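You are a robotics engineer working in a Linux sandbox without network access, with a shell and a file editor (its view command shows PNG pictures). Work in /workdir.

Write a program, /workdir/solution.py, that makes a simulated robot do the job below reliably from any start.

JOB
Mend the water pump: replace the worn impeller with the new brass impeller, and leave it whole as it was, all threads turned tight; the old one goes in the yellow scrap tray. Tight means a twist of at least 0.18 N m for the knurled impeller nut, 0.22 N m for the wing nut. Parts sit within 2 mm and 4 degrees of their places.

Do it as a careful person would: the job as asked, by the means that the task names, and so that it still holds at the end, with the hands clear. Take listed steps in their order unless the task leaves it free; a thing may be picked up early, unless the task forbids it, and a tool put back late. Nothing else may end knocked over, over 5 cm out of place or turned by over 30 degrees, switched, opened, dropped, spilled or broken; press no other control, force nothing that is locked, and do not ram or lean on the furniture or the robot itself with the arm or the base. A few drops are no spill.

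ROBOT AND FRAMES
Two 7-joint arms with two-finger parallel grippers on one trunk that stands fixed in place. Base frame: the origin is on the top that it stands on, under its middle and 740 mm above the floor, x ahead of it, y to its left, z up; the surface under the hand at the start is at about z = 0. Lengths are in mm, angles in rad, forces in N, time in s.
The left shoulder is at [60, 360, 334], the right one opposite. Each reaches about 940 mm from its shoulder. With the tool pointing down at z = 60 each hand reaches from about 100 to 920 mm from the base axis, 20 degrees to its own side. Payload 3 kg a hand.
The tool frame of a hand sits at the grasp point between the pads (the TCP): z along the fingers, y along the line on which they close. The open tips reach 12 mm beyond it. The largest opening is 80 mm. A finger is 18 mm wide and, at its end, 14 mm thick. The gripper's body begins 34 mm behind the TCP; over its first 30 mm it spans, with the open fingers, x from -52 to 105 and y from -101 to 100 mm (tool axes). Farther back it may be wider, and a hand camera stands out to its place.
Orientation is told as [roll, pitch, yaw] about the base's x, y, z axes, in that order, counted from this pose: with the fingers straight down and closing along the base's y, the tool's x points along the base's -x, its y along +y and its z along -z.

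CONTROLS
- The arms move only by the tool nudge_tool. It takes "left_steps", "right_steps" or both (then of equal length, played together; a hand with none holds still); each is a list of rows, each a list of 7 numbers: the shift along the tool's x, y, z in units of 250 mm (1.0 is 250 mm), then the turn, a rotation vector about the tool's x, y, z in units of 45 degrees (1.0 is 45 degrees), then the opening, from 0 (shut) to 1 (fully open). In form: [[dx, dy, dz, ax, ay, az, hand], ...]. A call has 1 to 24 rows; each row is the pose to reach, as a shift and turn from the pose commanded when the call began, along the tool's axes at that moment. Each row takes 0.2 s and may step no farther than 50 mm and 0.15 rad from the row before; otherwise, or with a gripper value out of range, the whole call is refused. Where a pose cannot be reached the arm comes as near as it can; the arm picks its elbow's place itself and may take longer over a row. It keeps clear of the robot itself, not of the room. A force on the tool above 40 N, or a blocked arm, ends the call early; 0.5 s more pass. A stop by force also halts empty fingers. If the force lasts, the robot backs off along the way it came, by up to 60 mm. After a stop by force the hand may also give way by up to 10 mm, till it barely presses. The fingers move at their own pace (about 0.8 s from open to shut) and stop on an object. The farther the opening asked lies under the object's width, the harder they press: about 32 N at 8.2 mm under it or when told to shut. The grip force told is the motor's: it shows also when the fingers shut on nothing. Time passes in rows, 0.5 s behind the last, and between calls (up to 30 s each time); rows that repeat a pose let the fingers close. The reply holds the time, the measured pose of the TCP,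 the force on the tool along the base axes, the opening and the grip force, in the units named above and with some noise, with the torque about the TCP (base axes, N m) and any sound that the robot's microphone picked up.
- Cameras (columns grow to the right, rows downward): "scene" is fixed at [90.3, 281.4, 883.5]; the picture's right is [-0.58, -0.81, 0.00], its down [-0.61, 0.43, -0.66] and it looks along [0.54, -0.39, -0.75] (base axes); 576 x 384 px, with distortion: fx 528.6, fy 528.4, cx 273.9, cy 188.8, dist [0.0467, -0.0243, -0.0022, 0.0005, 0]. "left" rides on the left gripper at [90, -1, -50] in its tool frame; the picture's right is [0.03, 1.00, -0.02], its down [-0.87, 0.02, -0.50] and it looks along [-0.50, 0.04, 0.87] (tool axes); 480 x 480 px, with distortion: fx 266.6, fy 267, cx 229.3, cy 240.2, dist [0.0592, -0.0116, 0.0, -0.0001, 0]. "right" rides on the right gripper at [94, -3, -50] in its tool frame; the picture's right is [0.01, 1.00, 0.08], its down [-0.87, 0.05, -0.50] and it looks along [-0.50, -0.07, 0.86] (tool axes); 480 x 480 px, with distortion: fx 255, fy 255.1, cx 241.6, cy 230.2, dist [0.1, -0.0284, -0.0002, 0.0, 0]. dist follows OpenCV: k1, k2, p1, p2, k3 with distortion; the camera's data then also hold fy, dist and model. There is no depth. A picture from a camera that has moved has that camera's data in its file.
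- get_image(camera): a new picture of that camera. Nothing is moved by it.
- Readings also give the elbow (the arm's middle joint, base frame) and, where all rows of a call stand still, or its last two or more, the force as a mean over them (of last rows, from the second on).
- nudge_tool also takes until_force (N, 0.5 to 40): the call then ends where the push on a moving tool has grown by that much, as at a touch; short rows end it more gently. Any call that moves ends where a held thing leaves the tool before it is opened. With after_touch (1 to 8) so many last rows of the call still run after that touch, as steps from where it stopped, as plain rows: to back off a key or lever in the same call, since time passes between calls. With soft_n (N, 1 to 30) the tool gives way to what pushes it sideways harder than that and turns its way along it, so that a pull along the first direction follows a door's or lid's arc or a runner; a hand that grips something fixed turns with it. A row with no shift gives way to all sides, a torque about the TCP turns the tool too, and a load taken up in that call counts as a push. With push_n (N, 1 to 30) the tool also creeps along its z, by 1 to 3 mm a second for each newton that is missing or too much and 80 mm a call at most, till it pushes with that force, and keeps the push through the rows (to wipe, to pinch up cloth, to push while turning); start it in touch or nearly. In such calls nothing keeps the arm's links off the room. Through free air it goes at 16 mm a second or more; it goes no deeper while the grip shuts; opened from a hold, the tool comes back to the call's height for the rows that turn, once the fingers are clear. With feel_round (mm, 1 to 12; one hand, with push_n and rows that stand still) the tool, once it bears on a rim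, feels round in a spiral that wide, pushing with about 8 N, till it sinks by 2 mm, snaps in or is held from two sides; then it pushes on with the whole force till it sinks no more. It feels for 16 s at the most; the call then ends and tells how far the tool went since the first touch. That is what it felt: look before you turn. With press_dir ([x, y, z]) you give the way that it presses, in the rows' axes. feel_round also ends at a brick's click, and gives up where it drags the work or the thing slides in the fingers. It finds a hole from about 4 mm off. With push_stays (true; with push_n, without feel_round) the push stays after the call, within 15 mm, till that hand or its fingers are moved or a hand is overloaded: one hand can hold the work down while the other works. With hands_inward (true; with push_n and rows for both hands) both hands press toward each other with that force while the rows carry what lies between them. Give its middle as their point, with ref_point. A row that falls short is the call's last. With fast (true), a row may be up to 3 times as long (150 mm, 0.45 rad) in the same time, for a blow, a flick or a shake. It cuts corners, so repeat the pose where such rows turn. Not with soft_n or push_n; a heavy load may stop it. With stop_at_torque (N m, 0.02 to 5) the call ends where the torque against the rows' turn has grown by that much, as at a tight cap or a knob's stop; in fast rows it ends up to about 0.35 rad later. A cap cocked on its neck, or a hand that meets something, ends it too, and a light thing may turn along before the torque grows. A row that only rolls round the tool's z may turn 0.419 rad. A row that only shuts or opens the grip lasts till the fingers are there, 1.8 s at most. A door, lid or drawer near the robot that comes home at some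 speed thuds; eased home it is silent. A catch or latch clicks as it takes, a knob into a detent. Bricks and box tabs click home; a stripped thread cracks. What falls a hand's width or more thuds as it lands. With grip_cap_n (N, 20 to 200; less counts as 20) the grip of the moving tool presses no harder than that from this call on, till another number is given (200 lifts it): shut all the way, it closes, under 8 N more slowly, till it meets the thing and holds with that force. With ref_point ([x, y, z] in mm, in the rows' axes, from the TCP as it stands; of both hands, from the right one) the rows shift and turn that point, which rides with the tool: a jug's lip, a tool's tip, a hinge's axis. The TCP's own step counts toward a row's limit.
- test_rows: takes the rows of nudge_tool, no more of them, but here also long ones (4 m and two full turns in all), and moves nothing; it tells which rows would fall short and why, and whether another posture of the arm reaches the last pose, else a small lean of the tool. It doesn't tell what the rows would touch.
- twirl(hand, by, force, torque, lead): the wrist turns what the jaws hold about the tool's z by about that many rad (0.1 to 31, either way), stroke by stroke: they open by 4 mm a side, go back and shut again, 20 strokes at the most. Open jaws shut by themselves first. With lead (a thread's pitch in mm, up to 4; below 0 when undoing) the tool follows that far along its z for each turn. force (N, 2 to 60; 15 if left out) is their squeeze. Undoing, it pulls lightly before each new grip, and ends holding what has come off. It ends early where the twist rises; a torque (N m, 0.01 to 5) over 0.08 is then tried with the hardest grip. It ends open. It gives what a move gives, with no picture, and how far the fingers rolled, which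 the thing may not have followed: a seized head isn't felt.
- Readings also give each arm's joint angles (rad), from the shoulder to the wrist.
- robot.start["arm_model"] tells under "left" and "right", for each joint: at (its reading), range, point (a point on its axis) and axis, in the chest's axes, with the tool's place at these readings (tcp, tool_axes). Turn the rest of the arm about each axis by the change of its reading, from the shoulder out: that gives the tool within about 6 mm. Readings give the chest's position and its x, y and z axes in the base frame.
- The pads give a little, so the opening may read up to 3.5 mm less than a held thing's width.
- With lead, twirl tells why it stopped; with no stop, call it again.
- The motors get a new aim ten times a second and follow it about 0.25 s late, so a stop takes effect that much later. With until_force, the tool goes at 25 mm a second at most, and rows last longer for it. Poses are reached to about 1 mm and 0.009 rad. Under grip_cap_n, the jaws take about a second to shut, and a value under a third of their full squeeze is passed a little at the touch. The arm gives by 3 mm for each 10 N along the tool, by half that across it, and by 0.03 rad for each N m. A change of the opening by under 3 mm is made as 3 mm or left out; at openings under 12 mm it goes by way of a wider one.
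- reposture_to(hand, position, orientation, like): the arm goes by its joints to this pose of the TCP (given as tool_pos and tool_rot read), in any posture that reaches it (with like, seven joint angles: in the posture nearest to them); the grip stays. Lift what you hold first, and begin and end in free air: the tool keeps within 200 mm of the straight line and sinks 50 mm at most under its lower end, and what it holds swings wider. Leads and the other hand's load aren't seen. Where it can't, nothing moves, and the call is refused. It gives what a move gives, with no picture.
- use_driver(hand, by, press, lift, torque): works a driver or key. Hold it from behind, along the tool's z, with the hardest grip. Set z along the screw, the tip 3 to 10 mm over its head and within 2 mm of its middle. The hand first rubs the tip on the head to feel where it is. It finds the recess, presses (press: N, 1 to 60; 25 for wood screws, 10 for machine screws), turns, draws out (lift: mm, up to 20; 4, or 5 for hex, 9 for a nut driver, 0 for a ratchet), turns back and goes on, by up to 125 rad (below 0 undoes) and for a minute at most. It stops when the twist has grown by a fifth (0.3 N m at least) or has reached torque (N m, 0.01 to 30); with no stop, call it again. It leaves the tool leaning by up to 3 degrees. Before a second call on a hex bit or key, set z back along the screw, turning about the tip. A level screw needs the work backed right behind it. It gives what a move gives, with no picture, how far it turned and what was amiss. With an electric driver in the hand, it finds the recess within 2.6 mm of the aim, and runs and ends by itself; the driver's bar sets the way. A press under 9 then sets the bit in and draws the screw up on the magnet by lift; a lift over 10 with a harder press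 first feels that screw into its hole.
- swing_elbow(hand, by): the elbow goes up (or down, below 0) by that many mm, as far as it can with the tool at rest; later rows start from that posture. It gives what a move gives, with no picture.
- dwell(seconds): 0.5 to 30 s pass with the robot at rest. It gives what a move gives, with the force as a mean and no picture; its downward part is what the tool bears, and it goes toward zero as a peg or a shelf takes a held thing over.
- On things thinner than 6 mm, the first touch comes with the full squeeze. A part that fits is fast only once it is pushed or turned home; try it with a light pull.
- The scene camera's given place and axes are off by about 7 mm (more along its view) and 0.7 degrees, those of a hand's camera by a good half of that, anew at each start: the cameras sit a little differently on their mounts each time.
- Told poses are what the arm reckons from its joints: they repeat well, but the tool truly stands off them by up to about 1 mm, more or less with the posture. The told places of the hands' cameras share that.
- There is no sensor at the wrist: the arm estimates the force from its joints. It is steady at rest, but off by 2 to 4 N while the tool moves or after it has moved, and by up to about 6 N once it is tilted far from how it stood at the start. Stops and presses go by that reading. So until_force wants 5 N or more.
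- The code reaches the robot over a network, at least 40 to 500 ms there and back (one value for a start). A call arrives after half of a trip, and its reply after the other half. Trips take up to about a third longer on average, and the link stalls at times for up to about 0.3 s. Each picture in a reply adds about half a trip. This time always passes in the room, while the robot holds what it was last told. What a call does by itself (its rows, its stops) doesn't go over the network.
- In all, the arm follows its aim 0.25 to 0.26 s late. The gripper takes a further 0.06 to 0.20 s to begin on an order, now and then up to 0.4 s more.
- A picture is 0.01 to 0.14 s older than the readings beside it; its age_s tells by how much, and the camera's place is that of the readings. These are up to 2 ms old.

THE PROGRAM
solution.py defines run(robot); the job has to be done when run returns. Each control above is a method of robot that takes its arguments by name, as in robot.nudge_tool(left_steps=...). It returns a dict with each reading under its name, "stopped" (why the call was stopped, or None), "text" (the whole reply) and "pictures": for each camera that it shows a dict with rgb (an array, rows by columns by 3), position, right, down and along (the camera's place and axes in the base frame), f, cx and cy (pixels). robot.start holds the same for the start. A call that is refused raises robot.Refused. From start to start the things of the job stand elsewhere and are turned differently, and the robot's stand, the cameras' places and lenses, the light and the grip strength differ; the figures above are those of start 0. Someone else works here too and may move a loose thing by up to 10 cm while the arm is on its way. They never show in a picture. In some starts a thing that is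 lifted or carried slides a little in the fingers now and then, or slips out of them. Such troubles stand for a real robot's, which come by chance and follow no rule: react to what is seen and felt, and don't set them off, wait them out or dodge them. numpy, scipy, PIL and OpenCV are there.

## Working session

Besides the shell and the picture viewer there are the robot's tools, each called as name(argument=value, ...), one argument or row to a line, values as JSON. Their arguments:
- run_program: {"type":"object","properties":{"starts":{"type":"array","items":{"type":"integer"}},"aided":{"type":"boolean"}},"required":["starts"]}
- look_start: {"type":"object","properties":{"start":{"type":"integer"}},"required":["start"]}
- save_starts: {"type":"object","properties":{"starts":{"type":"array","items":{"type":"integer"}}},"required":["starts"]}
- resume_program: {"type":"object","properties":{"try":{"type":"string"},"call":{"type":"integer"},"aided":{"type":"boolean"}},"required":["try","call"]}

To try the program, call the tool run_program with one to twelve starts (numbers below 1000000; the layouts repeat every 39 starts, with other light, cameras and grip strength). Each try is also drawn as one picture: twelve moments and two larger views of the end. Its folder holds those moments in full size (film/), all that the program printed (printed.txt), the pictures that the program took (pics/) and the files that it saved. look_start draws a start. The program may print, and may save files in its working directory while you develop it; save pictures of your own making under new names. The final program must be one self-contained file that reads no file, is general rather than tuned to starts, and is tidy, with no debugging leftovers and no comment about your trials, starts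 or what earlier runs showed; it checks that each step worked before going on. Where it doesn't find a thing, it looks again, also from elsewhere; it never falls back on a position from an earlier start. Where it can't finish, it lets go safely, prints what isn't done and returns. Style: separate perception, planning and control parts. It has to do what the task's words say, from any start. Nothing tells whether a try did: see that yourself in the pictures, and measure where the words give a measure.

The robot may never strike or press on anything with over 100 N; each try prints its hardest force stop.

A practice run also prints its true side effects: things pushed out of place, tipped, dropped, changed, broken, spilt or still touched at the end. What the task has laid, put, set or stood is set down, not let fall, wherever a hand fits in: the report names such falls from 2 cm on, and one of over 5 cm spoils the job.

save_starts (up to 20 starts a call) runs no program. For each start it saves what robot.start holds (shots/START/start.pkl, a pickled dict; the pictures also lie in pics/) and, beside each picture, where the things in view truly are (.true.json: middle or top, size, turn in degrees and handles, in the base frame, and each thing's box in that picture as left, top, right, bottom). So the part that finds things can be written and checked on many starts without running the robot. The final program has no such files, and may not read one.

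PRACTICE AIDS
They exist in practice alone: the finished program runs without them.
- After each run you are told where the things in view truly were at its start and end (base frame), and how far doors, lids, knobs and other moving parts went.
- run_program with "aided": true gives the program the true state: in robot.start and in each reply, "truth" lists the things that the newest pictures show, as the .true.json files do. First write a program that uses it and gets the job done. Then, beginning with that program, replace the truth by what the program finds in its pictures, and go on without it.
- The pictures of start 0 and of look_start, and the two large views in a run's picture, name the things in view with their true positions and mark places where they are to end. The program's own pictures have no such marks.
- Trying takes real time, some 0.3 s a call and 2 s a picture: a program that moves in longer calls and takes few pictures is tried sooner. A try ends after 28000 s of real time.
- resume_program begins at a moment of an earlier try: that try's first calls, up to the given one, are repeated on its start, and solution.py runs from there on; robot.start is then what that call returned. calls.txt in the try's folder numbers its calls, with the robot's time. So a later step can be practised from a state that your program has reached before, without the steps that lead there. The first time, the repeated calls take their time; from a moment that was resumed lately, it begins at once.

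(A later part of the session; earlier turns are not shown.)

```bash
cd /workdir; cat src/a_geometry.py src/b_shapes.py src/c_vision.py
```

```text
"""Mend the water pump: open it, change the impeller for the brass one, and close it tight.

Lengths are in mm, angles in rad, and places in the robot's base frame. A hand pose is the
vector (x, y, z, lean x, lean y, yaw): fingers down, turned by yaw, then tipped by the lean.
"""

import math
from dataclasses import dataclass, replace

import cv2
import numpy as np
from scipy.spatial.transform import Rotation


class Setback(Exception):
    """A step did not work out; it may be tried again."""


class GiveUp(Exception):
    """The job cannot be finished."""


# --------------------------------------------------------------------------------------
# Geometry
# --------------------------------------------------------------------------------------

PI = math.pi
UP = np.array([0.0, 0.0, 1.0])
FINGERS_DOWN = np.diag([-1.0, 1.0, -1.0])


def turn(vector):
    return Rotation.from_rotvec(vector).as_matrix()


def yawed(yaw):
    return turn([0, 0, yaw])


def heading(yaw):
    return np.array([math.cos(yaw), math.sin(yaw), 0.0])


def yaw_of(vector):
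    return math.atan2(vector[1], vector[0])


def wrap(angle, period=2 * PI):
    return (angle + period / 2) % period - period / 2


def apart(a, b):
    """Distance between places as seen from above."""
    return np.linalg.norm(np.asarray(a)[..., :2] - np.asarray(b)[..., :2], axis=-1)


def grid(centre, reach, step):
    """Level square of places around a centre, as an array of rows by columns by 3."""
    line = np.arange(-(reach // step), reach // step + 1) * step
    x, y = np.meshgrid(line, line)
    return np.dstack([x, y, 0 * x]) + centre


def upright_pose(position, yaw):
    return np.array([*position, 0.0, 0.0, yaw])


def changed(pose, rise=0.0, z=None, yaw=None):
    pose = np.array(pose, float)
    pose[2] = (pose[2] if z is None else z) + rise
    pose[5] = pose[5] if yaw is None else yaw
    return pose


def hand_axes(pose):
    return turn([pose[3], pose[4], 0]) @ yawed(pose[5]) @ FINGERS_DOWN


def hand_pose(position, axes, yaw_near):
    sine = np.cross(UP, -axes[:, 2])
    lean = sine / np.sinc(math.atan2(np.linalg.norm(sine), -axes[2, 2]) / PI)
    yaw = yaw_of(turn(-lean) @ -axes[:, 0])
    return np.array([*position, lean[0], lean[1], yaw_near + wrap(yaw - yaw_near)])


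# --------------------------------------------------------------------------------------
# Shapes of the parts, at unit scale, with the origin in the middle of the foot
#
# An outline is an array of edge points, each with its place, its tangent and the normals
# of two faces. The edge shows where just one of these faces looks at the camera.
# --------------------------------------------------------------------------------------

PUMP_TOP = 181.9
STUD_OFFSET = 67.0
STUD_TOP = 163.7
SHAFT_TOP = 161.0
WING_THREAD = 7.0
SHAFT_THREAD = 8.3
PITCH = 1.15
TRAY_RIM = 29.0
TRAY_FLOOR = 4.0

TOP, WALL, BOTTOM, NO_FACE = (0, 1), (1, 0), (0, -1), (0, 0)


def ring(radius, z, angles, faces=(TOP, NO_FACE), x=0.0):
    """Level circle; its faces are given as (outward, upward) normals."""
    if np.isscalar(angles):
        angles = np.arange(angles) * 2 * PI / angles
    out = np.c_[np.cos(angles), np.sin(angles), 0 * angles]
    normals = [out * outward + UP * upward for outward, upward in faces]
    return np.stack([out * radius + [x, 0, z], np.cross(UP, out), *normals], 1)


def line(start, end, count, face=UP, other=(0, 0, 0)):
    span = np.subtract(end, start)
    share = (np.arange(count)[:, None] + 0.5) / count
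    rest = [0 * share + vector for vector in (span / np.linalg.norm(span), face, other)]
    return np.stack([start + share * span, *rest], 1)


def placed(outline, position, axes, scale=1.0):
    outline = outline @ axes.T
    outline[:, 0] = outline[:, 0] * scale + position
    return outline


def repeated(count, *outlines):
    outline = np.concatenate(outlines)
    return np.concatenate([placed(outline, 0, yawed(2 * PI * k / count)) for k in range(count)])


def barrel(radius, low, high, count):
    """The two side lines of a cylinder, wherever it is seen from."""
    half = PI / 16
    side = line((radius, 0, low), (radius, 0, high), count, heading(half), heading(-half))
    return repeated(16, side)


def lathed(profile, count):
    """The rings of a convex turned body, from its (radius, z) profile going up."""
    normals = np.diff(profile, axis=0)[:, ::-1] * [1, -1]
    rings = zip(profile[1:], normals, normals[1:])
    return np.concatenate([ring(*corner, count, faces) for corner, *faces in rings])


def wing_outline():
    corners = np.array([(5.6, 0, 10.2), (10.6, 0, 19.1), (16.1, 0, 19.9), (18.7, 0, 16.7),
                        (17.6, 0, 11.0), (8.2, 0, 1.8)])
    across = np.array([0, 1.8, 0])
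    edges = [line(corner - across, corner + across, 1) for corner in corners[1:3]]
    for k, (start, end, count) in enumerate(zip(corners, corners[1:], (4, 4, 2, 1, 3))):
        rim = np.cross(end - start, across)
        for side in (across, -across):
            edges.append(line(start + side, end + side, count, rim, side * (k > 2)))
    return repeated(2, *edges)


def vane_outline():
    radii = np.arange(14.0, 39.0, 3.0)
    tops = [radius * heading(-0.036 * (40.3 - radius)) + 10.2 * UP for radius in radii]
    return repeated(6, *[line(start, end, 1) for start, end in zip(tops, tops[1:])])


COVER_RINGS = np.concatenate([
    repeated(2, ring(56.5, 9.3, np.linspace(0.26, PI - 0.26, 32), (TOP, WALL))),
    ring(23.05, 46.2, 24), ring(16.8, 46.2, 32)])
COVER_EARS = repeated(
    2, ring(11.0, 9.4, np.linspace(-1.7, 1.7, 12), (TOP, WALL), STUD_OFFSET),
    line((57, 10, 9.4), (63, 10, 9.4), 3, UP, (0, 1, 0)),
    line((57, -10, 9.4), (63, -10, 9.4), 3, UP, (0, -1, 0)),
    ring(4.6, 9.4, 10, x=STUD_OFFSET))
WING_HUB = ring(8.08, 10.2, 20)
IMPELLER_RINGS = np.concatenate([
    lathed([(0, 0), (40.1, 0), (40.1, 3.0), (0, 3.0)], 40),
    ring(11.45, 25.9, 20), ring(5.5, 25.9, 14)])


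@dataclass(frozen=True, eq=False)
class Kind:
    """What is known of a kind of part."""
    outline: np.ndarray
    period: float       # it looks the same after this turn; 0 if it is round
    discs: tuple        # (x, radius, height) of upright cylinders that contain it
    width: float        # between the pads
    tips: float         # height of the finger tips that hold it
    seat: float         # height of its foot over the bench in the whole pump
    thread: float       # length of thread that it is screwed down by
    entry: float        # height at which its foot meets the stud or shaft

    @property
    def height(self):
        return max(height for _, _, height in self.discs)

    @property
    def radius(self):
        return max(abs(x) + radius for x, radius, _ in self.discs)


COVER = Kind(
    outline=np.concatenate([COVER_RINGS, COVER_EARS]), period=PI,
    discs=((0, 57, 16), (0, 24, 46.2), (67, 11, 10), (-67, 11, 10)),
    width=46.0, tips=28.0, seat=135.7, thread=0.0, entry=STUD_TOP - 3)
WING_NUT = Kind(
    outline=np.concatenate([WING_HUB, ring(4.6, 10.2, 14), wing_outline()]), period=PI,
    discs=((0, 19, 19.9),),
    width=15.5, tips=2.5, seat=145.2, thread=WING_THREAD, entry=STUD_TOP)
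KNURLED_NUT = Kind(
    outline=np.concatenate([
        ring(11.6, 0, 24, (BOTTOM, WALL)), barrel(11.6, 0, 12, 3), ring(11.6, 12, 24),
        lathed([(11.0, 12), (10.2, 14.3), (8.2, 16.6), (4.8, 18.3), (0, 19)], 24)]), period=0.0,
    discs=((0, 12, 19.0),),
    width=22.3, tips=3.0, seat=148.5, thread=SHAFT_THREAD, entry=SHAFT_TOP)
IMPELLER = Kind(
    outline=np.concatenate([IMPELLER_RINGS, vane_outline()]), period=PI / 3,
    discs=((0, 41, 12), (0, 12, 26.1)),
    width=23.0, tips=14.5, seat=122.4, thread=0.0, entry=SHAFT_TOP)


# --------------------------------------------------------------------------------------
# Perception: pictures and edges
# --------------------------------------------------------------------------------------

def blurred(image, sigma):
    return cv2.GaussianBlur(np.asarray(image, np.float32), (0, 0), sigma)


def nearest(image, pixels):
    rows = np.clip(pixels[..., 1] + 0.5, 0, image.shape[0] - 1).astype(int)
    columns = np.clip(pixels[..., 0] + 0.5, 0, image.shape[1] - 1).astype(int)
    return image[rows, columns]


def sampled(image, pixels):
    return cv2.remap(image, pixels.astype(np.float32), None, cv2.INTER_LINEAR)


class View:
    """A picture freed of lens distortion, with the camera that took it."""

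    def __init__(self, picture):
        rgb = np.asarray(picture["rgb"], np.uint8)
        fx, fy, cx, cy = picture["f"], picture.get("fy", picture["f"]), picture["cx"], picture["cy"]
        self.focal, self.middle = np.array([fx, fy]), np.array([cx, cy])
        self.told_position = np.array(picture["position"], float)
        self.told_axes = np.array([picture[name] for name in ("right", "down", "along")])
        self.position, self.axes = self.told_position, self.told_axes
        lens = np.array([[fx, 0, cx], [0, fy, cy], [0, 0, 1]])
        bend = np.array(picture.get("dist", np.zeros(5)), float)
        maps = cv2.initUndistortRectifyMap(lens, bend, None, lens, rgb.shape[1::-1], cv2.CV_32FC1)
        rgb = cv2.remap(rgb, *maps, cv2.INTER_CUBIC, borderMode=cv2.BORDER_REPLICATE)
        inside = cv2.remap(np.ones(rgb.shape[:2], np.uint8), *maps, cv2.INTER_NEAREST)
        self.valid = cv2.erode(inside, np.ones((5, 5)), borderValue=0)
        self.tone = np.log(rgb.astype(np.float32) + 25)
        smooth = blurred(self.tone, 0.8)
        gx, gy = (cv2.Sobel(smooth, cv2.CV_32F, k, 1 - k, scale=0.125) for k in (1, 0))
        xx, yy, xy = (gx * gx).sum(2), (gy * gy).sum(2), (gx * gy).sum(2)
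        self.grain = np.dstack([xx - yy, 2 * xy]) / (xx + yy + 0.06 ** 2)[..., None]

    def correct(self, mount):
        """Apply the camera's mounting error: a shift and a turn in its own axes."""
        self.position = self.told_position + mount[:3] @ self.told_axes
        self.axes = turn(mount[3:]) @ self.told_axes

    def project(self, points):
        local = (points - self.position) @ self.axes.T
        return local[..., :2] / np.maximum(local[..., 2:], 1) * self.focal + self.middle

    def shows(self, points):
        return nearest(self.valid, self.project(points)) > 0

    def covered_by(self, corners):
        """Mask of the pixels that a convex body takes up."""
        hull = cv2.convexHull(np.clip(self.project(corners), -1e4, 1e4).round().astype(np.int32))
        return cv2.fillConvexPoly(np.zeros_like(self.valid), hull, 1) > 0

    def hide_fingers(self, pose, width):
        for side in (-1, 1):
            corners = [(x, side * (width / 2 + y), z) for x in (-11, 11)
                       for y, z in ((-1, 13), (17, 13), (-1, -25), (34, -25))]
            self.valid[self.covered_by(pose[:3] + corners @ hand_axes(pose).T)] = 0

    def edges_of(self, outline, shifts=0.0):
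        """Pixels, picture normals and visibility of an outline's points."""
        points = outline[:, 0] + shifts
        pixels = self.project(points)
        along = self.project(points + 0.1 * outline[:, 1]) - pixels
        along /= np.hypot(along[..., :1], along[..., 1:]) + 1e-9
        first, second = (np.einsum("...k,...k", self.position - points, outline[:, k]) > 0
                         for k in (2, 3))
        visible = (first != second) & (nearest(self.valid, pixels) > 0)
        return pixels, along[..., ::-1] * [-1, 1], visible


def edge_scores(views, outline, positions, slack=0.0):
    """How well the pictures' edges run along the outline at each position, from -1 to 1."""
    total, count = np.zeros(len(positions)), np.zeros(len(positions))
    for view in views:
        distance = np.linalg.norm(positions.mean(0) - view.position)
        grain = blurred(view.grain, 0.5 + 0.4 * slack * view.focal[0] / distance)
        for first in range(0, len(positions), 500):
            batch = slice(first, first + 500)
            pixels, normals, visible = view.edges_of(outline, positions[batch, None])
            seen, nx, ny = nearest(grain, pixels), normals[..., 0], normals[..., 1]
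            agreement = seen[..., 0] * (nx * nx - ny * ny) + seen[..., 1] * 2 * nx * ny
            total[batch] += (agreement * visible).sum(1)
            count[batch] += visible.sum(1)
    return total / np.maximum(count, max(0.6 * count.max(), 15))


def nearby_edges(view, outline, reach):
    """For each outline point the best edge within reach pixels: place, normal and weight."""
    pixels, normals, visible = view.edges_of(outline)
    steps = np.arange(-reach - 1.5, reach + 1.6, 0.5)
    path = pixels[:, None] + steps[None, :, None] * normals[:, None]
    aside = (normals[:, ::-1] * [1, -1])[:, None]
    tone = sum(sampled(view.tone, path + k * aside) for k in (-1, 0, 1)) / 3
    slope = np.linalg.norm(tone[:, 4:] + tone[:, 3:-1] - tone[:, 1:-3] - tone[:, :-4], axis=2) / 3
    before, peak, after, steps = slope[:, :-2], slope[:, 1:-1], slope[:, 2:], steps[3:-3]
    merit = (peak >= before) * (peak > after) * peak * np.exp(-1.4 * (steps / reach) ** 2)
    best = np.arange(len(merit)), merit.argmax(1)
    before, peak, after = before[best], peak[best], after[best]
    between = 0.25 * (before - after) / np.minimum(before - 2 * peak + after, -1e-6)
    offset = steps[best[1]] + np.clip(between, -0.25, 0.25)
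    weight = visible * (merit[best] > 0) * peak ** 2 / (peak ** 2 + 0.04 ** 2)
    return pixels + offset[:, None] * normals, normals, weight


def fit_edges(views, build, guess, spread, reaches):
    """Adjust the parameters of build(parameters) until its outline lies on the edges."""
    guess, spread = np.array(guess, float), np.array(spread, float)
    values = guess.copy()

    def misses(parameters, edges):
        points = build(parameters)[:, 0]
        return np.concatenate([((view.project(points) - pixels) * normals).sum(1)
                               for view, (pixels, normals, _) in zip(views, edges)])

    for reach in reaches:
        outline = build(values)
        edges = [nearby_edges(view, outline, reach) for view in views]
        strength = np.concatenate([weight for _, _, weight in edges])
        miss = misses(values, edges)
        slopes = np.array([misses(values + d, edges) - miss for d in np.diag(spread / 1e3)]).T * 1e3
        step = np.zeros(len(values))
        for _ in range(4):
            weighted = slopes.T * strength / (1 + (4 * (miss + slopes @ step) / reach) ** 2)
            step = -np.linalg.solve(weighted @ slopes + np.eye(len(values)),
                                    weighted @ miss + (values - guess) / spread)
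        values = values + step * spread
    return values


def peaks(scores, positions, spacing, count):
    """Indices of the best scores whose positions keep a distance from each other."""
    scores, chosen = scores.copy(), []
    while len(chosen) < count and np.isfinite(scores.max()):
        chosen.append(int(scores.argmax()))
        scores[np.linalg.norm(positions - positions[chosen[-1]], axis=1) < spacing] = -np.inf
    return chosen
```

```bash
cd /workdir; cat src/d_scene.py src/e_planning.py
```

```text
# --------------------------------------------------------------------------------------
# Perception: the pump, the bench and the loose things
# --------------------------------------------------------------------------------------

@dataclass
class Pump:
    """The pump's foot on the bench. Its studs lie along its x, its outlet toward its -y."""
    position: np.ndarray
    yaw: float
    scale: float

    def at(self, x, y, z):
        return self.position + yawed(self.yaw) @ (x, y, z) * self.scale

    def cover_outline(self, outline):
        return placed(outline, self.at(0, 0, COVER.seat), yawed(self.yaw), self.scale)


@dataclass(eq=False)
class Part:
    name: str
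    kind: Kind
    scale: float
    seat: np.ndarray
    position: np.ndarray
    axes: np.ndarray

    @property
    def yaw(self):
        return yaw_of(self.axes[:, 0])

    @property
    def rise(self):
        return self.position[2] - self.seat[2]

    @property
    def on_pump(self):
        return apart(self.position, self.seat) < 4 and self.rise > -4

    def outline(self):
        return placed(self.kind.outline, self.position, self.axes, self.scale)


@dataclass
class Tray:
    position: np.ndarray
    yaw: float
    side: float

    def holds(self, points):
        local = (points - self.position) @ yawed(self.yaw)
        return np.abs(local[..., :2]).max(-1) < self.side / 2


def tealness(view, points):
    tone = nearest(blurred(view.tone, 1.2), view.project(points))
    return tone[..., 1] - tone[..., 0]


def pump_candidates(views, count):
    """Places where the pictures show an upright teal body of the pump's size, best first."""
    places = grid((300, 0, 0), 750, 10)
    feet = places.reshape(-1, 3)
    body = [45 * heading(k * PI / 6) + z * UP for k in range(12) for z in (125, 150)]
    body += [(-35, y, z) for y in (-30, 0, 30) for z in (50, 90)]
    beside = [(0, y, z) for y in (-85, 85) for z in (50, 100, 150)]
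    beside += [r * heading(a) + z * UP for a in (-1, -0.35, 0.35, 1) for r, z in ((90, 160), (-90, 20))]
    votes = np.zeros(len(feet))
    for view in views:
        away = (feet - view.position) * [1, 1, 0] / (apart(feet, view.position)[:, None] + 1e-6)
        frames = np.stack([away, np.cross(UP, away), 0 * away + UP], 1)
        levels = []
        for pattern, rank in ((body, 6), (beside, 8)):
            points = feet[:, None] + np.array(pattern) @ frames
            shown = view.shows(points)
            level = np.sort(np.where(shown, tealness(view, points), np.inf), 1)[:, rank]
            levels.append(np.where(shown.mean(1) > 0.7, level, np.nan))
        votes += np.clip(np.nan_to_num(levels[0] - levels[1]), -0.05, 0.35)
    votes = blurred(votes.reshape(places.shape[:2]), 1).ravel()
    return feet[peaks(votes, feet, 120, count)]


def stud_outline(rises=(0.5, 0.5)):
    """Wing nut hubs and stud ends, in the cover's frame."""
    end = ring(2.85, STUD_TOP - COVER.seat, 10, (TOP, WALL))
    return np.concatenate([
        placed(outline, (x, 0, z), np.eye(3)) for x, rise in zip((-STUD_OFFSET, STUD_OFFSET), rises)
        for outline, z in ((end, 0), (WING_HUB, WING_NUT.seat - COVER.seat + rise))])


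def stud_yaw(views, pump):
    outline = np.concatenate([stud_outline(), COVER_EARS])
    yaws = np.arange(0, PI, 0.02)
    foot = pump.at(0, 0, COVER.seat)[None]
    scores = [edge_scores(views, placed(outline, 0, yawed(yaw), pump.scale), foot, 2)[0]
              for yaw in yaws]
    return yaws[np.argmax(scores)]


def sight_pump(view, spot):
    """The pump near a spot, roughly, from one picture; None if it is not there."""
    best = (-1, None)
    for scale in np.arange(0.92, 1.22, 0.04):
        feet = grid(spot + COVER.seat * scale * UP, 75, 3).reshape(-1, 3)
        scores = edge_scores([view], placed(COVER_RINGS, 0, np.eye(3), scale), feet, 4)
        best = max(best, (scores.max(), (*feet[scores.argmax(), :2], 0, scale)))
    *position, scale = fit_edges([view], lambda v: Pump(v[:3], 0, v[3]).cover_outline(COVER_RINGS),
                                 best[1], (5, 5, 6, 0.05), (6, 5, 4, 3, 2))
    pump = Pump(np.array(position), 0, scale)
    pump.yaw = stud_yaw([view], pump)
    return pump if match([view], pump.cover_outline(COVER_RINGS)) > 0.2 else None


def measure_pump(views, pump, mount):
    """Fit the pump and the camera's mounting error to pictures from all round it."""
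    def build(values):
        for view in views:
            view.correct(values[:6])
        studs = [stud_outline(values[11:])] if len(values) > 11 else []
        return Pump(values[6:9], *values[9:11]).cover_outline(np.concatenate([COVER_RINGS, *studs]))

    spread = [5, 5, 9, 0.01, 0.01, 0.01, 8, 8, 8, 0.03, 0.05]
    values = fit_edges(views, build, [*mount, *pump.position, pump.yaw, pump.scale], spread,
                       (20, 16, 12, 10, 8, 6, 4, 3))
    values[9] = stud_yaw(views, Pump(values[6:9], *values[9:11]))
    values = fit_edges(views, build, [*values, 0.5, 0.5], spread + [2, 2], (4, 3, 3, 2, 2, 1.5, 1.5))
    if match(views, build(values)) < 0.2:
        raise Setback("the pictures of the pump do not agree")
    either_way = [Pump(values[6:9], values[9] + half, values[10]) for half in (0, PI)]
    return max(either_way, key=lambda way: outlet_shown(views, way)), values[:6]


def outlet_shown(views, pump):
    pipe = np.array([pump.at(-18, -y, 128) for y in range(70, 110, 5)])
    return np.median(np.concatenate([tealness(view, pipe)[view.shows(pipe)] for view in views]))


def morphed(mask, operation, cells):
    disc = cv2.getStructuringElement(cv2.MORPH_ELLIPSE, (int(cells) | 1,) * 2)
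    return cv2.morphologyEx(mask.astype(np.uint8), operation, disc)


class Bench:
    """Map of the bench: bare wood is where its grain agrees between the pictures."""
    CELL = 2.5

    def __init__(self, views, pump):
        self.z = pump.position[2]
        self.places = grid(pump.position, 600, self.CELL)
        body = [pump.at(*(80 * heading(k * PI / 6) + z * UP)) for k in range(12) for z in (0, 165)]
        tones, shown = [], []
        for view in views:
            pixels = view.project(self.places)
            tones.append(sampled(blurred(view.tone, 0.7), pixels))
            shown.append(nearest((view.valid > 0) & ~view.covered_by(np.array(body)), pixels))
        tones, shown = np.array(tones), np.array(shown)
        self.wood = self.commonest(tones[shown & (apart(self.places, pump.position) < 190)])
        shade = (tones - self.wood).mean(-1)
        tint = np.linalg.norm(tones - self.wood - shade[..., None], axis=-1)
        wooden = shown & (np.abs(shade) < 0.4) & (tint < 0.14)
        self.top = (self.agreement(shade, wooden) > 0.45) & wooden.any(0)
        gaps = self.depths(~self.top | (wooden.sum(0) < 0.5 * shown.sum(0)))
        self.covered = self.places[(gaps > 25) & (gaps < 60) & (blurred(self.top, 30) > 0.3)]
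        self.add_top(apart(self.places, pump.position) < 115 * pump.scale)

    @staticmethod
    def commonest(tones):
        tones = tones[::len(tones) // 600 + 1]
        alike = np.linalg.norm(tones[:, None] - tones, axis=2) < 0.2
        return tones[alike[alike.sum(1).argmax()]].mean(0)

    @staticmethod
    def agreement(shades, masks):
        grains = []
        masks = [morphed(mask, cv2.MORPH_ERODE, 3) for mask in masks]
        for shade, mask in zip(shades, masks):
            grain = (shade - blurred(shade * mask, 3) / (blurred(mask, 3) + 1e-3)) * mask
            grains.append(grain / np.sqrt(blurred(grain ** 2, 4) / (blurred(mask, 4) + 1e-3) + 1e-5))
        power = sum(grain ** 2 for grain in grains)
        others = np.maximum(np.sum(masks, 0, dtype=int) - 1, 0)
        return blurred(sum(grains) ** 2 - power, 5) / (blurred(power * others, 5) + 0.5)

    def add_top(self, cells):
        """Count the cells under a known thing as part of the top."""
        top = morphed(self.top | cells, cv2.MORPH_CLOSE, 25 / self.CELL)
        labels = cv2.connectedComponents(morphed(top, cv2.MORPH_OPEN, 30 / self.CELL))[1]
        self.top = labels == labels[len(labels) // 2, len(labels) // 2]

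    def depths(self, mask):
        return cv2.distanceTransform(mask.astype(np.uint8), cv2.DIST_L2, 5) * self.CELL

    def room(self, points):
        """Distance from the points to where the known top ends."""
        return nearest(self.depths(self.top), (points - self.places[0, 0])[..., :2] / self.CELL)

    def standing_things(self):
        """Upright cylinders (x, y, radius, top) for whatever hides a piece of the top."""
        corners = cv2.boxPoints(cv2.minAreaRect(cv2.findNonZero(morphed(self.top, cv2.MORPH_OPEN, 30))))
        whole = cv2.fillConvexPoly(np.zeros(self.top.shape, np.uint8), corners.astype(np.int32), 1)
        hidden = morphed((whole > 0) & ~self.top, cv2.MORPH_OPEN, 45 / self.CELL)
        depths = (self.depths(~self.top) * hidden)[::4, ::4]
        rim = (depths > 0) & (depths < 70)
        return np.c_[self.places[::4, ::4][rim][:, :2], np.full(rim.sum(), 3), self.z + 3.5 * depths[rim]]


def find_tray(views, bench):
    """The yellow square on the bench, or None."""
    rim = bench.places + TRAY_RIM * UP
    found = []
    for view in views:
        tone = sampled(view.tone, view.project(rim)) - bench.wood
        shown = view.shows(rim)
        yellow = blurred((tone[..., :2].min(2) - tone[..., 2]) * shown, 0.8)
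        full = cv2.medianBlur((np.clip(yellow, 0, 2) * 120).astype(np.uint8), 45).max() / 120
        filled = np.zeros(yellow.shape, np.uint8)
        mask = morphed(yellow > max(0.5 * full, 0.12), cv2.MORPH_CLOSE, 3)
        cv2.drawContours(filled, cv2.findContours(mask, cv2.RETR_EXTERNAL, 1)[0], -1, 1, -1)
        core = morphed(filled, cv2.MORPH_OPEN, 108 / bench.CELL)
        for contour in cv2.findContours(core, cv2.RETR_EXTERNAL, 1)[0]:
            centre = rim[0, 0] + [*np.multiply(cv2.minAreaRect(contour)[0], bench.CELL), 0]
            found.append(fit_tray(view, centre))
    score, tray = max(found, key=lambda pair: pair[0], default=(0, None))
    return tray if score > 0.3 else None


def fit_tray(view, centre):
    square = repeated(4, line((0.5, -0.38, 0), (0.5, 0.38, 0), 12))

    def build(values):
        return placed(square, (*values[:2], centre[2]), yawed(values[2]), values[3])

    def yellow(yaw):
        tone = nearest(view.tone, view.project(build([*centre[:2], yaw, 132])[:, 0]))
        return (tone[:, 1] - tone[:, 2]).mean()

    guess = [*centre[:2], max(np.arange(0, PI / 2, 0.04), key=yellow), 150]
    x, y, yaw, side = values = fit_edges([view], build, guess, (8, 8, 0.2, 15), (9, 7, 5, 3, 2))
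    score = match([view], build(values)) * view.shows(build(values)[:, 0]).mean()
    return score, Tray(np.array([x, y, centre[2] - TRAY_RIM]), yaw, side)


def match(views, outline):
    """How well a placed outline lies on the pictures' edges."""
    centre = outline[:, 0].mean(0)
    return edge_scores(views, placed(outline, -centre, np.eye(3)), centre[None])[0]


def search_part(views, part, feet, step, count):
    """The likeliest poses of an upright part among the given places, best first."""
    period = part.kind.period
    turns = max(1, round(period * part.kind.radius / (1.5 * step)))
    stances = [yawed(part.yaw + period * (k - turns // 2) / turns) for k in range(turns)]
    scores = np.array([edge_scores(views, placed(part.kind.outline, 0, axes, part.scale), feet, step)
                       for axes in stances])
    return [replace(part, position=feet[k], axes=stances[scores[:, k].argmax()])
            for k in peaks(scores.max(0), feet, 4 * step, count)]


def refine_part(views, part, spread):
    """Fit a part's place, within the spread along x, y and z, and its yaw."""
    def moved(values):
        return replace(part, position=values[:3], axes=yawed(values[3]) @ part.axes)

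    spread = [*spread, 0.1 if part.kind.period else 1e-4]
    part = moved(fit_edges(views, lambda values: moved(values).outline(), [*part.position, 0],
                           spread, (4, 3, 2, 2, 1.5)))
    return match(views, part.outline()), part


def locate_part(views, part, feet, step, spread, count=1):
    guesses = search_part(views, part, feet, step, count)
    return max((refine_part(views, guess, spread) for guess in guesses), key=lambda pair: pair[0])


def locate_on_seat(views, part):
    highest = (part.kind.entry - part.kind.seat) * part.scale
    feet = part.seat + np.arange(-1, highest, 1.0)[:, None] * UP
    return locate_part(views, part, feet, 1.0, (0.5, 0.5, 2), 2)


def locate_on_bench(views, part, centre, reach, tray):
    step = np.clip(part.kind.radius / 10, 2, 4)
    feet = grid(centre, reach, step).reshape(-1, 3)
    feet[tray.holds(feet), 2] += TRAY_FLOOR
    return locate_part(views, part, feet, step, (3, 3, 0.3), 1 + int(reach // 25))


# --------------------------------------------------------------------------------------
# Planning
# --------------------------------------------------------------------------------------

TIP_LENGTH = 12.0
CAMERA_AHEAD, CAMERA_BEHIND = 90.0, 50.0

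# The hand as level discs: tool x, y, z of the lower face, and radius.
HAND_DISCS = np.array([(0, y, -34, 26) for y in (-77, -52, -26, 0, 26, 52, 77)]
                      + [(x, 0, -36, 28) for x in (-26, 30, 60, 88)] + [(0, 0, -70, 50)])


class Reach:
    """What one arm can reach."""
    LONGEST = 713.0
    WRIST_BEHIND, WRIST_ASIDE = 207.0, 88.0
    ROLL = 2.35

    def __init__(self, start, side):
        chest, axes = np.array(start["chest position"]), np.array(start["chest axes"])
        model = start["arm_model"][side]
        self.shoulder = chest + np.array(model["point"][1]) @ axes
        self.roll_middle = -np.mean(model["range"][6])

    def bearing(self, position):
        return yaw_of(position[:3] - self.shoulder)

    def middle_yaw(self, position):
        return self.bearing(position) + self.roll_middle

    def shortfall(self, pose):
        back = -hand_axes(pose)[:, 2]
        wrist = pose[:3] + self.WRIST_BEHIND * back - self.shoulder
        across = np.linalg.norm(np.cross(wrist, back))
        return math.hypot(wrist @ back, across - self.WRIST_ASIDE) - self.LONGEST

    def leaned(self, pose):
        """The pose, with the fingers tipped outward as far as it takes to reach it."""
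        pose = np.array(pose, float)
        for _ in range(60):
            if self.shortfall(pose) <= 0:
                break
            pose[3:5] += 0.01 * heading(self.bearing(pose) - PI / 2)[:2]
        return pose

    def yaws(self, position, yaw, period):
        """All yaws that the wrist can take there and that differ from yaw by whole periods."""
        middle = self.middle_yaw(position)
        lowest = middle - self.ROLL
        return np.arange(lowest + (yaw - lowest) % period, middle + self.ROLL, period)

    def viewpoint(self, target, height, yaw, slant, tilt=0.0):
        """Pose that has the camera at a height over the target, which it sees at a slant."""
        pose = np.array([0, 0, 0, *tilt * heading(yaw + PI / 2)[:2], yaw])
        camera = target + height * (UP + math.tan(slant) * heading(yaw + PI))
        pose[:3] = camera - hand_axes(pose) @ (CAMERA_AHEAD, 0, -CAMERA_BEHIND)
        return self.leaned(pose)


@dataclass
class Hold:
    """How a part sits in the hand: its foot and axes in the tool's frame."""
    position: np.ndarray
    axes: np.ndarray

    @classmethod
    def of(cls, part, pose):
        axes = hand_axes(pose)
        return cls((part.position - pose[:3]) @ axes, axes.T @ part.axes)

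    def hand_for(self, position, axes, yaw_near):
        tool = axes @ self.axes.T
        return hand_pose(position - tool @ self.position, tool, yaw_near)

    def part_at(self, part, pose):
        axes = hand_axes(pose)
        return replace(part, position=pose[:3] + axes @ self.position, axes=axes @ self.axes)


@dataclass
class Goal:
    """Where a part's foot is to go, and the yaws that it may have there."""
    position: np.ndarray
    yaws: np.ndarray


ANY_YAW = np.arange(24) * PI / 12


class Planner:
    """Chooses places and hand poses that keep clear of all that is known on the bench."""

    def __init__(self, reach, pump, bench, tray, parts):
        self.reach, self.pump, self.bench, self.tray, self.parts = reach, pump, bench, tray, parts
        self.standing = bench.standing_things()

    def pump_discs(self):
        discs = [(0, 0, 58, 150), (0, 0, 24, PUMP_TOP), (-18, -75, 15, 143), (-18, -100, 20, 146)]
        discs += [(x, 0, 13, 166) for x in (-STUD_OFFSET, STUD_OFFSET)]
        discs += [(x, y, 24, 14) for x in (-56, -19, 19, 56) for y in (-56, -19, 19, 56)]
        return [(*self.pump.at(x, y, 0)[:2], radius * self.pump.scale, self.pump.at(x, y, top)[2])
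                for x, y, radius, top in discs]

    @staticmethod
    def part_discs(part):
        return [(*(part.position + part.axes[:, 0] * x * part.scale)[:2], radius * part.scale,
                 part.position[2] + height * part.scale) for x, radius, height in part.kind.discs]

    def tray_discs(self):
        walls = repeated(4, line((0.49, -0.49, 0), (0.49, 0.49, 0), 14))
        points = placed(walls, self.tray.position, yawed(self.tray.yaw), self.tray.side)[:, 0]
        return [(x, y, 4, z + TRAY_RIM + 3) for x, y, z in points]

    def obstacles(self, but):
        loose = [disc for part in self.parts if part is not but for disc in self.part_discs(part)]
        return np.concatenate([self.pump_discs() + self.tray_discs() + loose, self.standing])

    def clearance(self, pose, opening, obstacles):
        """Smallest gap between the hand, coming down to the pose, and the obstacles."""
        fingers = [(0, side * (opening / 2 + y), z, radius)
                   for side in (-1, 1) for y, z, radius in ((7, TIP_LENGTH, 11), (16, -8, 16))]
        discs = np.concatenate([HAND_DISCS, fingers])
        axes = hand_axes(pose)
        centres, radii = pose[:3] + discs[:, :3] @ axes.T, discs[:, 3]
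        wrist = pose[:3] - 150 * axes[:, 2] - Reach.WRIST_ASIDE * heading(self.reach.bearing(pose))
        centres, radii = np.vstack([centres, wrist]), np.append(radii, 70)
        beside = apart(centres[:, None], obstacles) - radii[:, None] - obstacles[:, 2]
        above = (centres[:, 2] - radii * np.linalg.norm(pose[3:5]))[:, None] - obstacles[:, 3]
        return np.maximum(beside, above).min()

    def strain(self, pose, opening, obstacles):
        """Cost of a pose; from 1000 on it is out of the question."""
        roll = abs(pose[5] - self.reach.middle_yaw(pose))
        if roll > Reach.ROLL + 0.1 or self.reach.shortfall(changed(pose, rise=20)) > 0:
            return np.inf
        cost = roll ** 2 + 60 * np.linalg.norm(pose[3:5])
        if pose[2] < self.bench.z + 100:
            if self.reach.shortfall(pose) > 0:
                return np.inf
            gap = self.clearance(pose, opening, obstacles[apart(obstacles, pose) < 260])
            cost += 0.2 * max(0, 25 - gap) ** 2 + 1000 * (gap < 0)
        return cost

    def placing(self, part, hold, goal):
        """Cost and hand pose for putting a held part at its goal."""
        obstacles = self.obstacles(part) if goal.position[2] < self.bench.z + 50 else None
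        middle = self.reach.middle_yaw(goal.position)
        poses = [hold.hand_for(goal.position, yawed(yaw), middle) for yaw in goal.yaws]
        costs = [self.strain(pose, opening_for(part), obstacles) for pose in poses]
        return min(costs), poses[int(np.argmin(costs))]

    def grasp(self, part, goal):
        """Hand pose for taking a part so that it can be put at its goal."""
        obstacles, options = self.obstacles(part), []
        for yaw in self.reach.yaws(part.position, part.yaw, PI / 12):
            askew = abs(wrap(yaw - part.yaw, PI))
            if part.kind is WING_NUT and askew > 0.55:
                continue
            for pitch in np.arange(-8, 9) * 0.04:
                height = part.kind.tips * part.scale + TIP_LENGTH + 6 * abs(pitch)
                pose = np.array([*part.position + height * UP, *pitch * heading(yaw - PI / 2)[:2], yaw])
                cost = self.strain(pose, opening_for(part), obstacles)
                options.append((cost + {WING_NUT: 40, COVER: 10}.get(part.kind, 0) * askew, pose))
        best_cost, best = 1000, None
        for cost, pose in sorted(options, key=lambda option: option[0]):
            if cost < best_cost:
                cost += self.placing(part, Hold.of(part, pose), goal)[0]
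            if cost < best_cost:
                best_cost, best = cost, pose
        if best is None:
            raise Setback(f"the hand cannot get at the {part.name}")
        return best

    def free_spot(self, part, reserved=()):
        """A place on the bench with room round it, near the pump and within easy reach."""
        spots = grid(self.pump.position, 500, 10).reshape(-1, 3)
        spots = spots[(self.bench.room(spots) > 20) & ~self.tray.holds(spots)]
        things = np.array([*self.obstacles(part), *reserved])
        gaps, edges = [], []
        for x, radius, _ in part.kind.discs:
            centres = spots + heading(self.pump.yaw) * x * part.scale
            gaps.append((apart(centres[:, None], things) - things[:, 2]).min(1) - radius * part.scale)
            edges.append(self.bench.room(centres) - radius * part.scale)
        gap, edge = np.min(gaps, 0), np.min(edges, 0)
        tall = things[things[:, 3] > self.bench.z + 45]
        elbow_room = (apart(spots[:, None], tall) - tall[:, 2]).min(1)
        stretch = apart(spots, self.reach.shoulder)
        lacks = [(35 - gap) / 3, (70 - edge) / 8, (125 - elbow_room) / 10,
                 (stretch - 720) / 10, (330 - stretch) / 10]
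        cost = sum(np.maximum(lack, 0) ** 2 for lack in lacks) + apart(spots, self.pump.position) / 50
        cost[(gap < 5) | (edge < 10) | (stretch > 785) | (stretch < 200)] = np.inf
        if not np.isfinite(cost).any():
            raise GiveUp(f"there is no room on the bench for the {part.name}")
        return spots[cost.argmin()]

    def parking(self, part):
        if part.kind is COVER:
            return Goal(self.free_spot(part), np.array([part.yaw + wrap(self.pump.yaw - part.yaw, PI)]))
        reserved = [disc for cover in self.parts if cover.kind is COVER and cover.on_pump
                    for disc in self.part_discs(replace(cover, position=self.free_spot(cover)))]
        return Goal(self.free_spot(part, reserved), ANY_YAW)

    def scrapping(self, _part):
        return Goal(self.tray.position + TRAY_FLOOR * UP, ANY_YAW)

    def seating(self, part):
        if part.kind.thread:
            return Goal(part.seat + part.kind.thread * part.scale * UP, ANY_YAW)
        period = 2 * PI if part.kind is COVER else part.kind.period
        return Goal(part.seat, self.pump.yaw + np.arange(0, 2 * PI - 0.01, period))


def opening_for(part):
    return part.kind.width * part.scale + 15
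```

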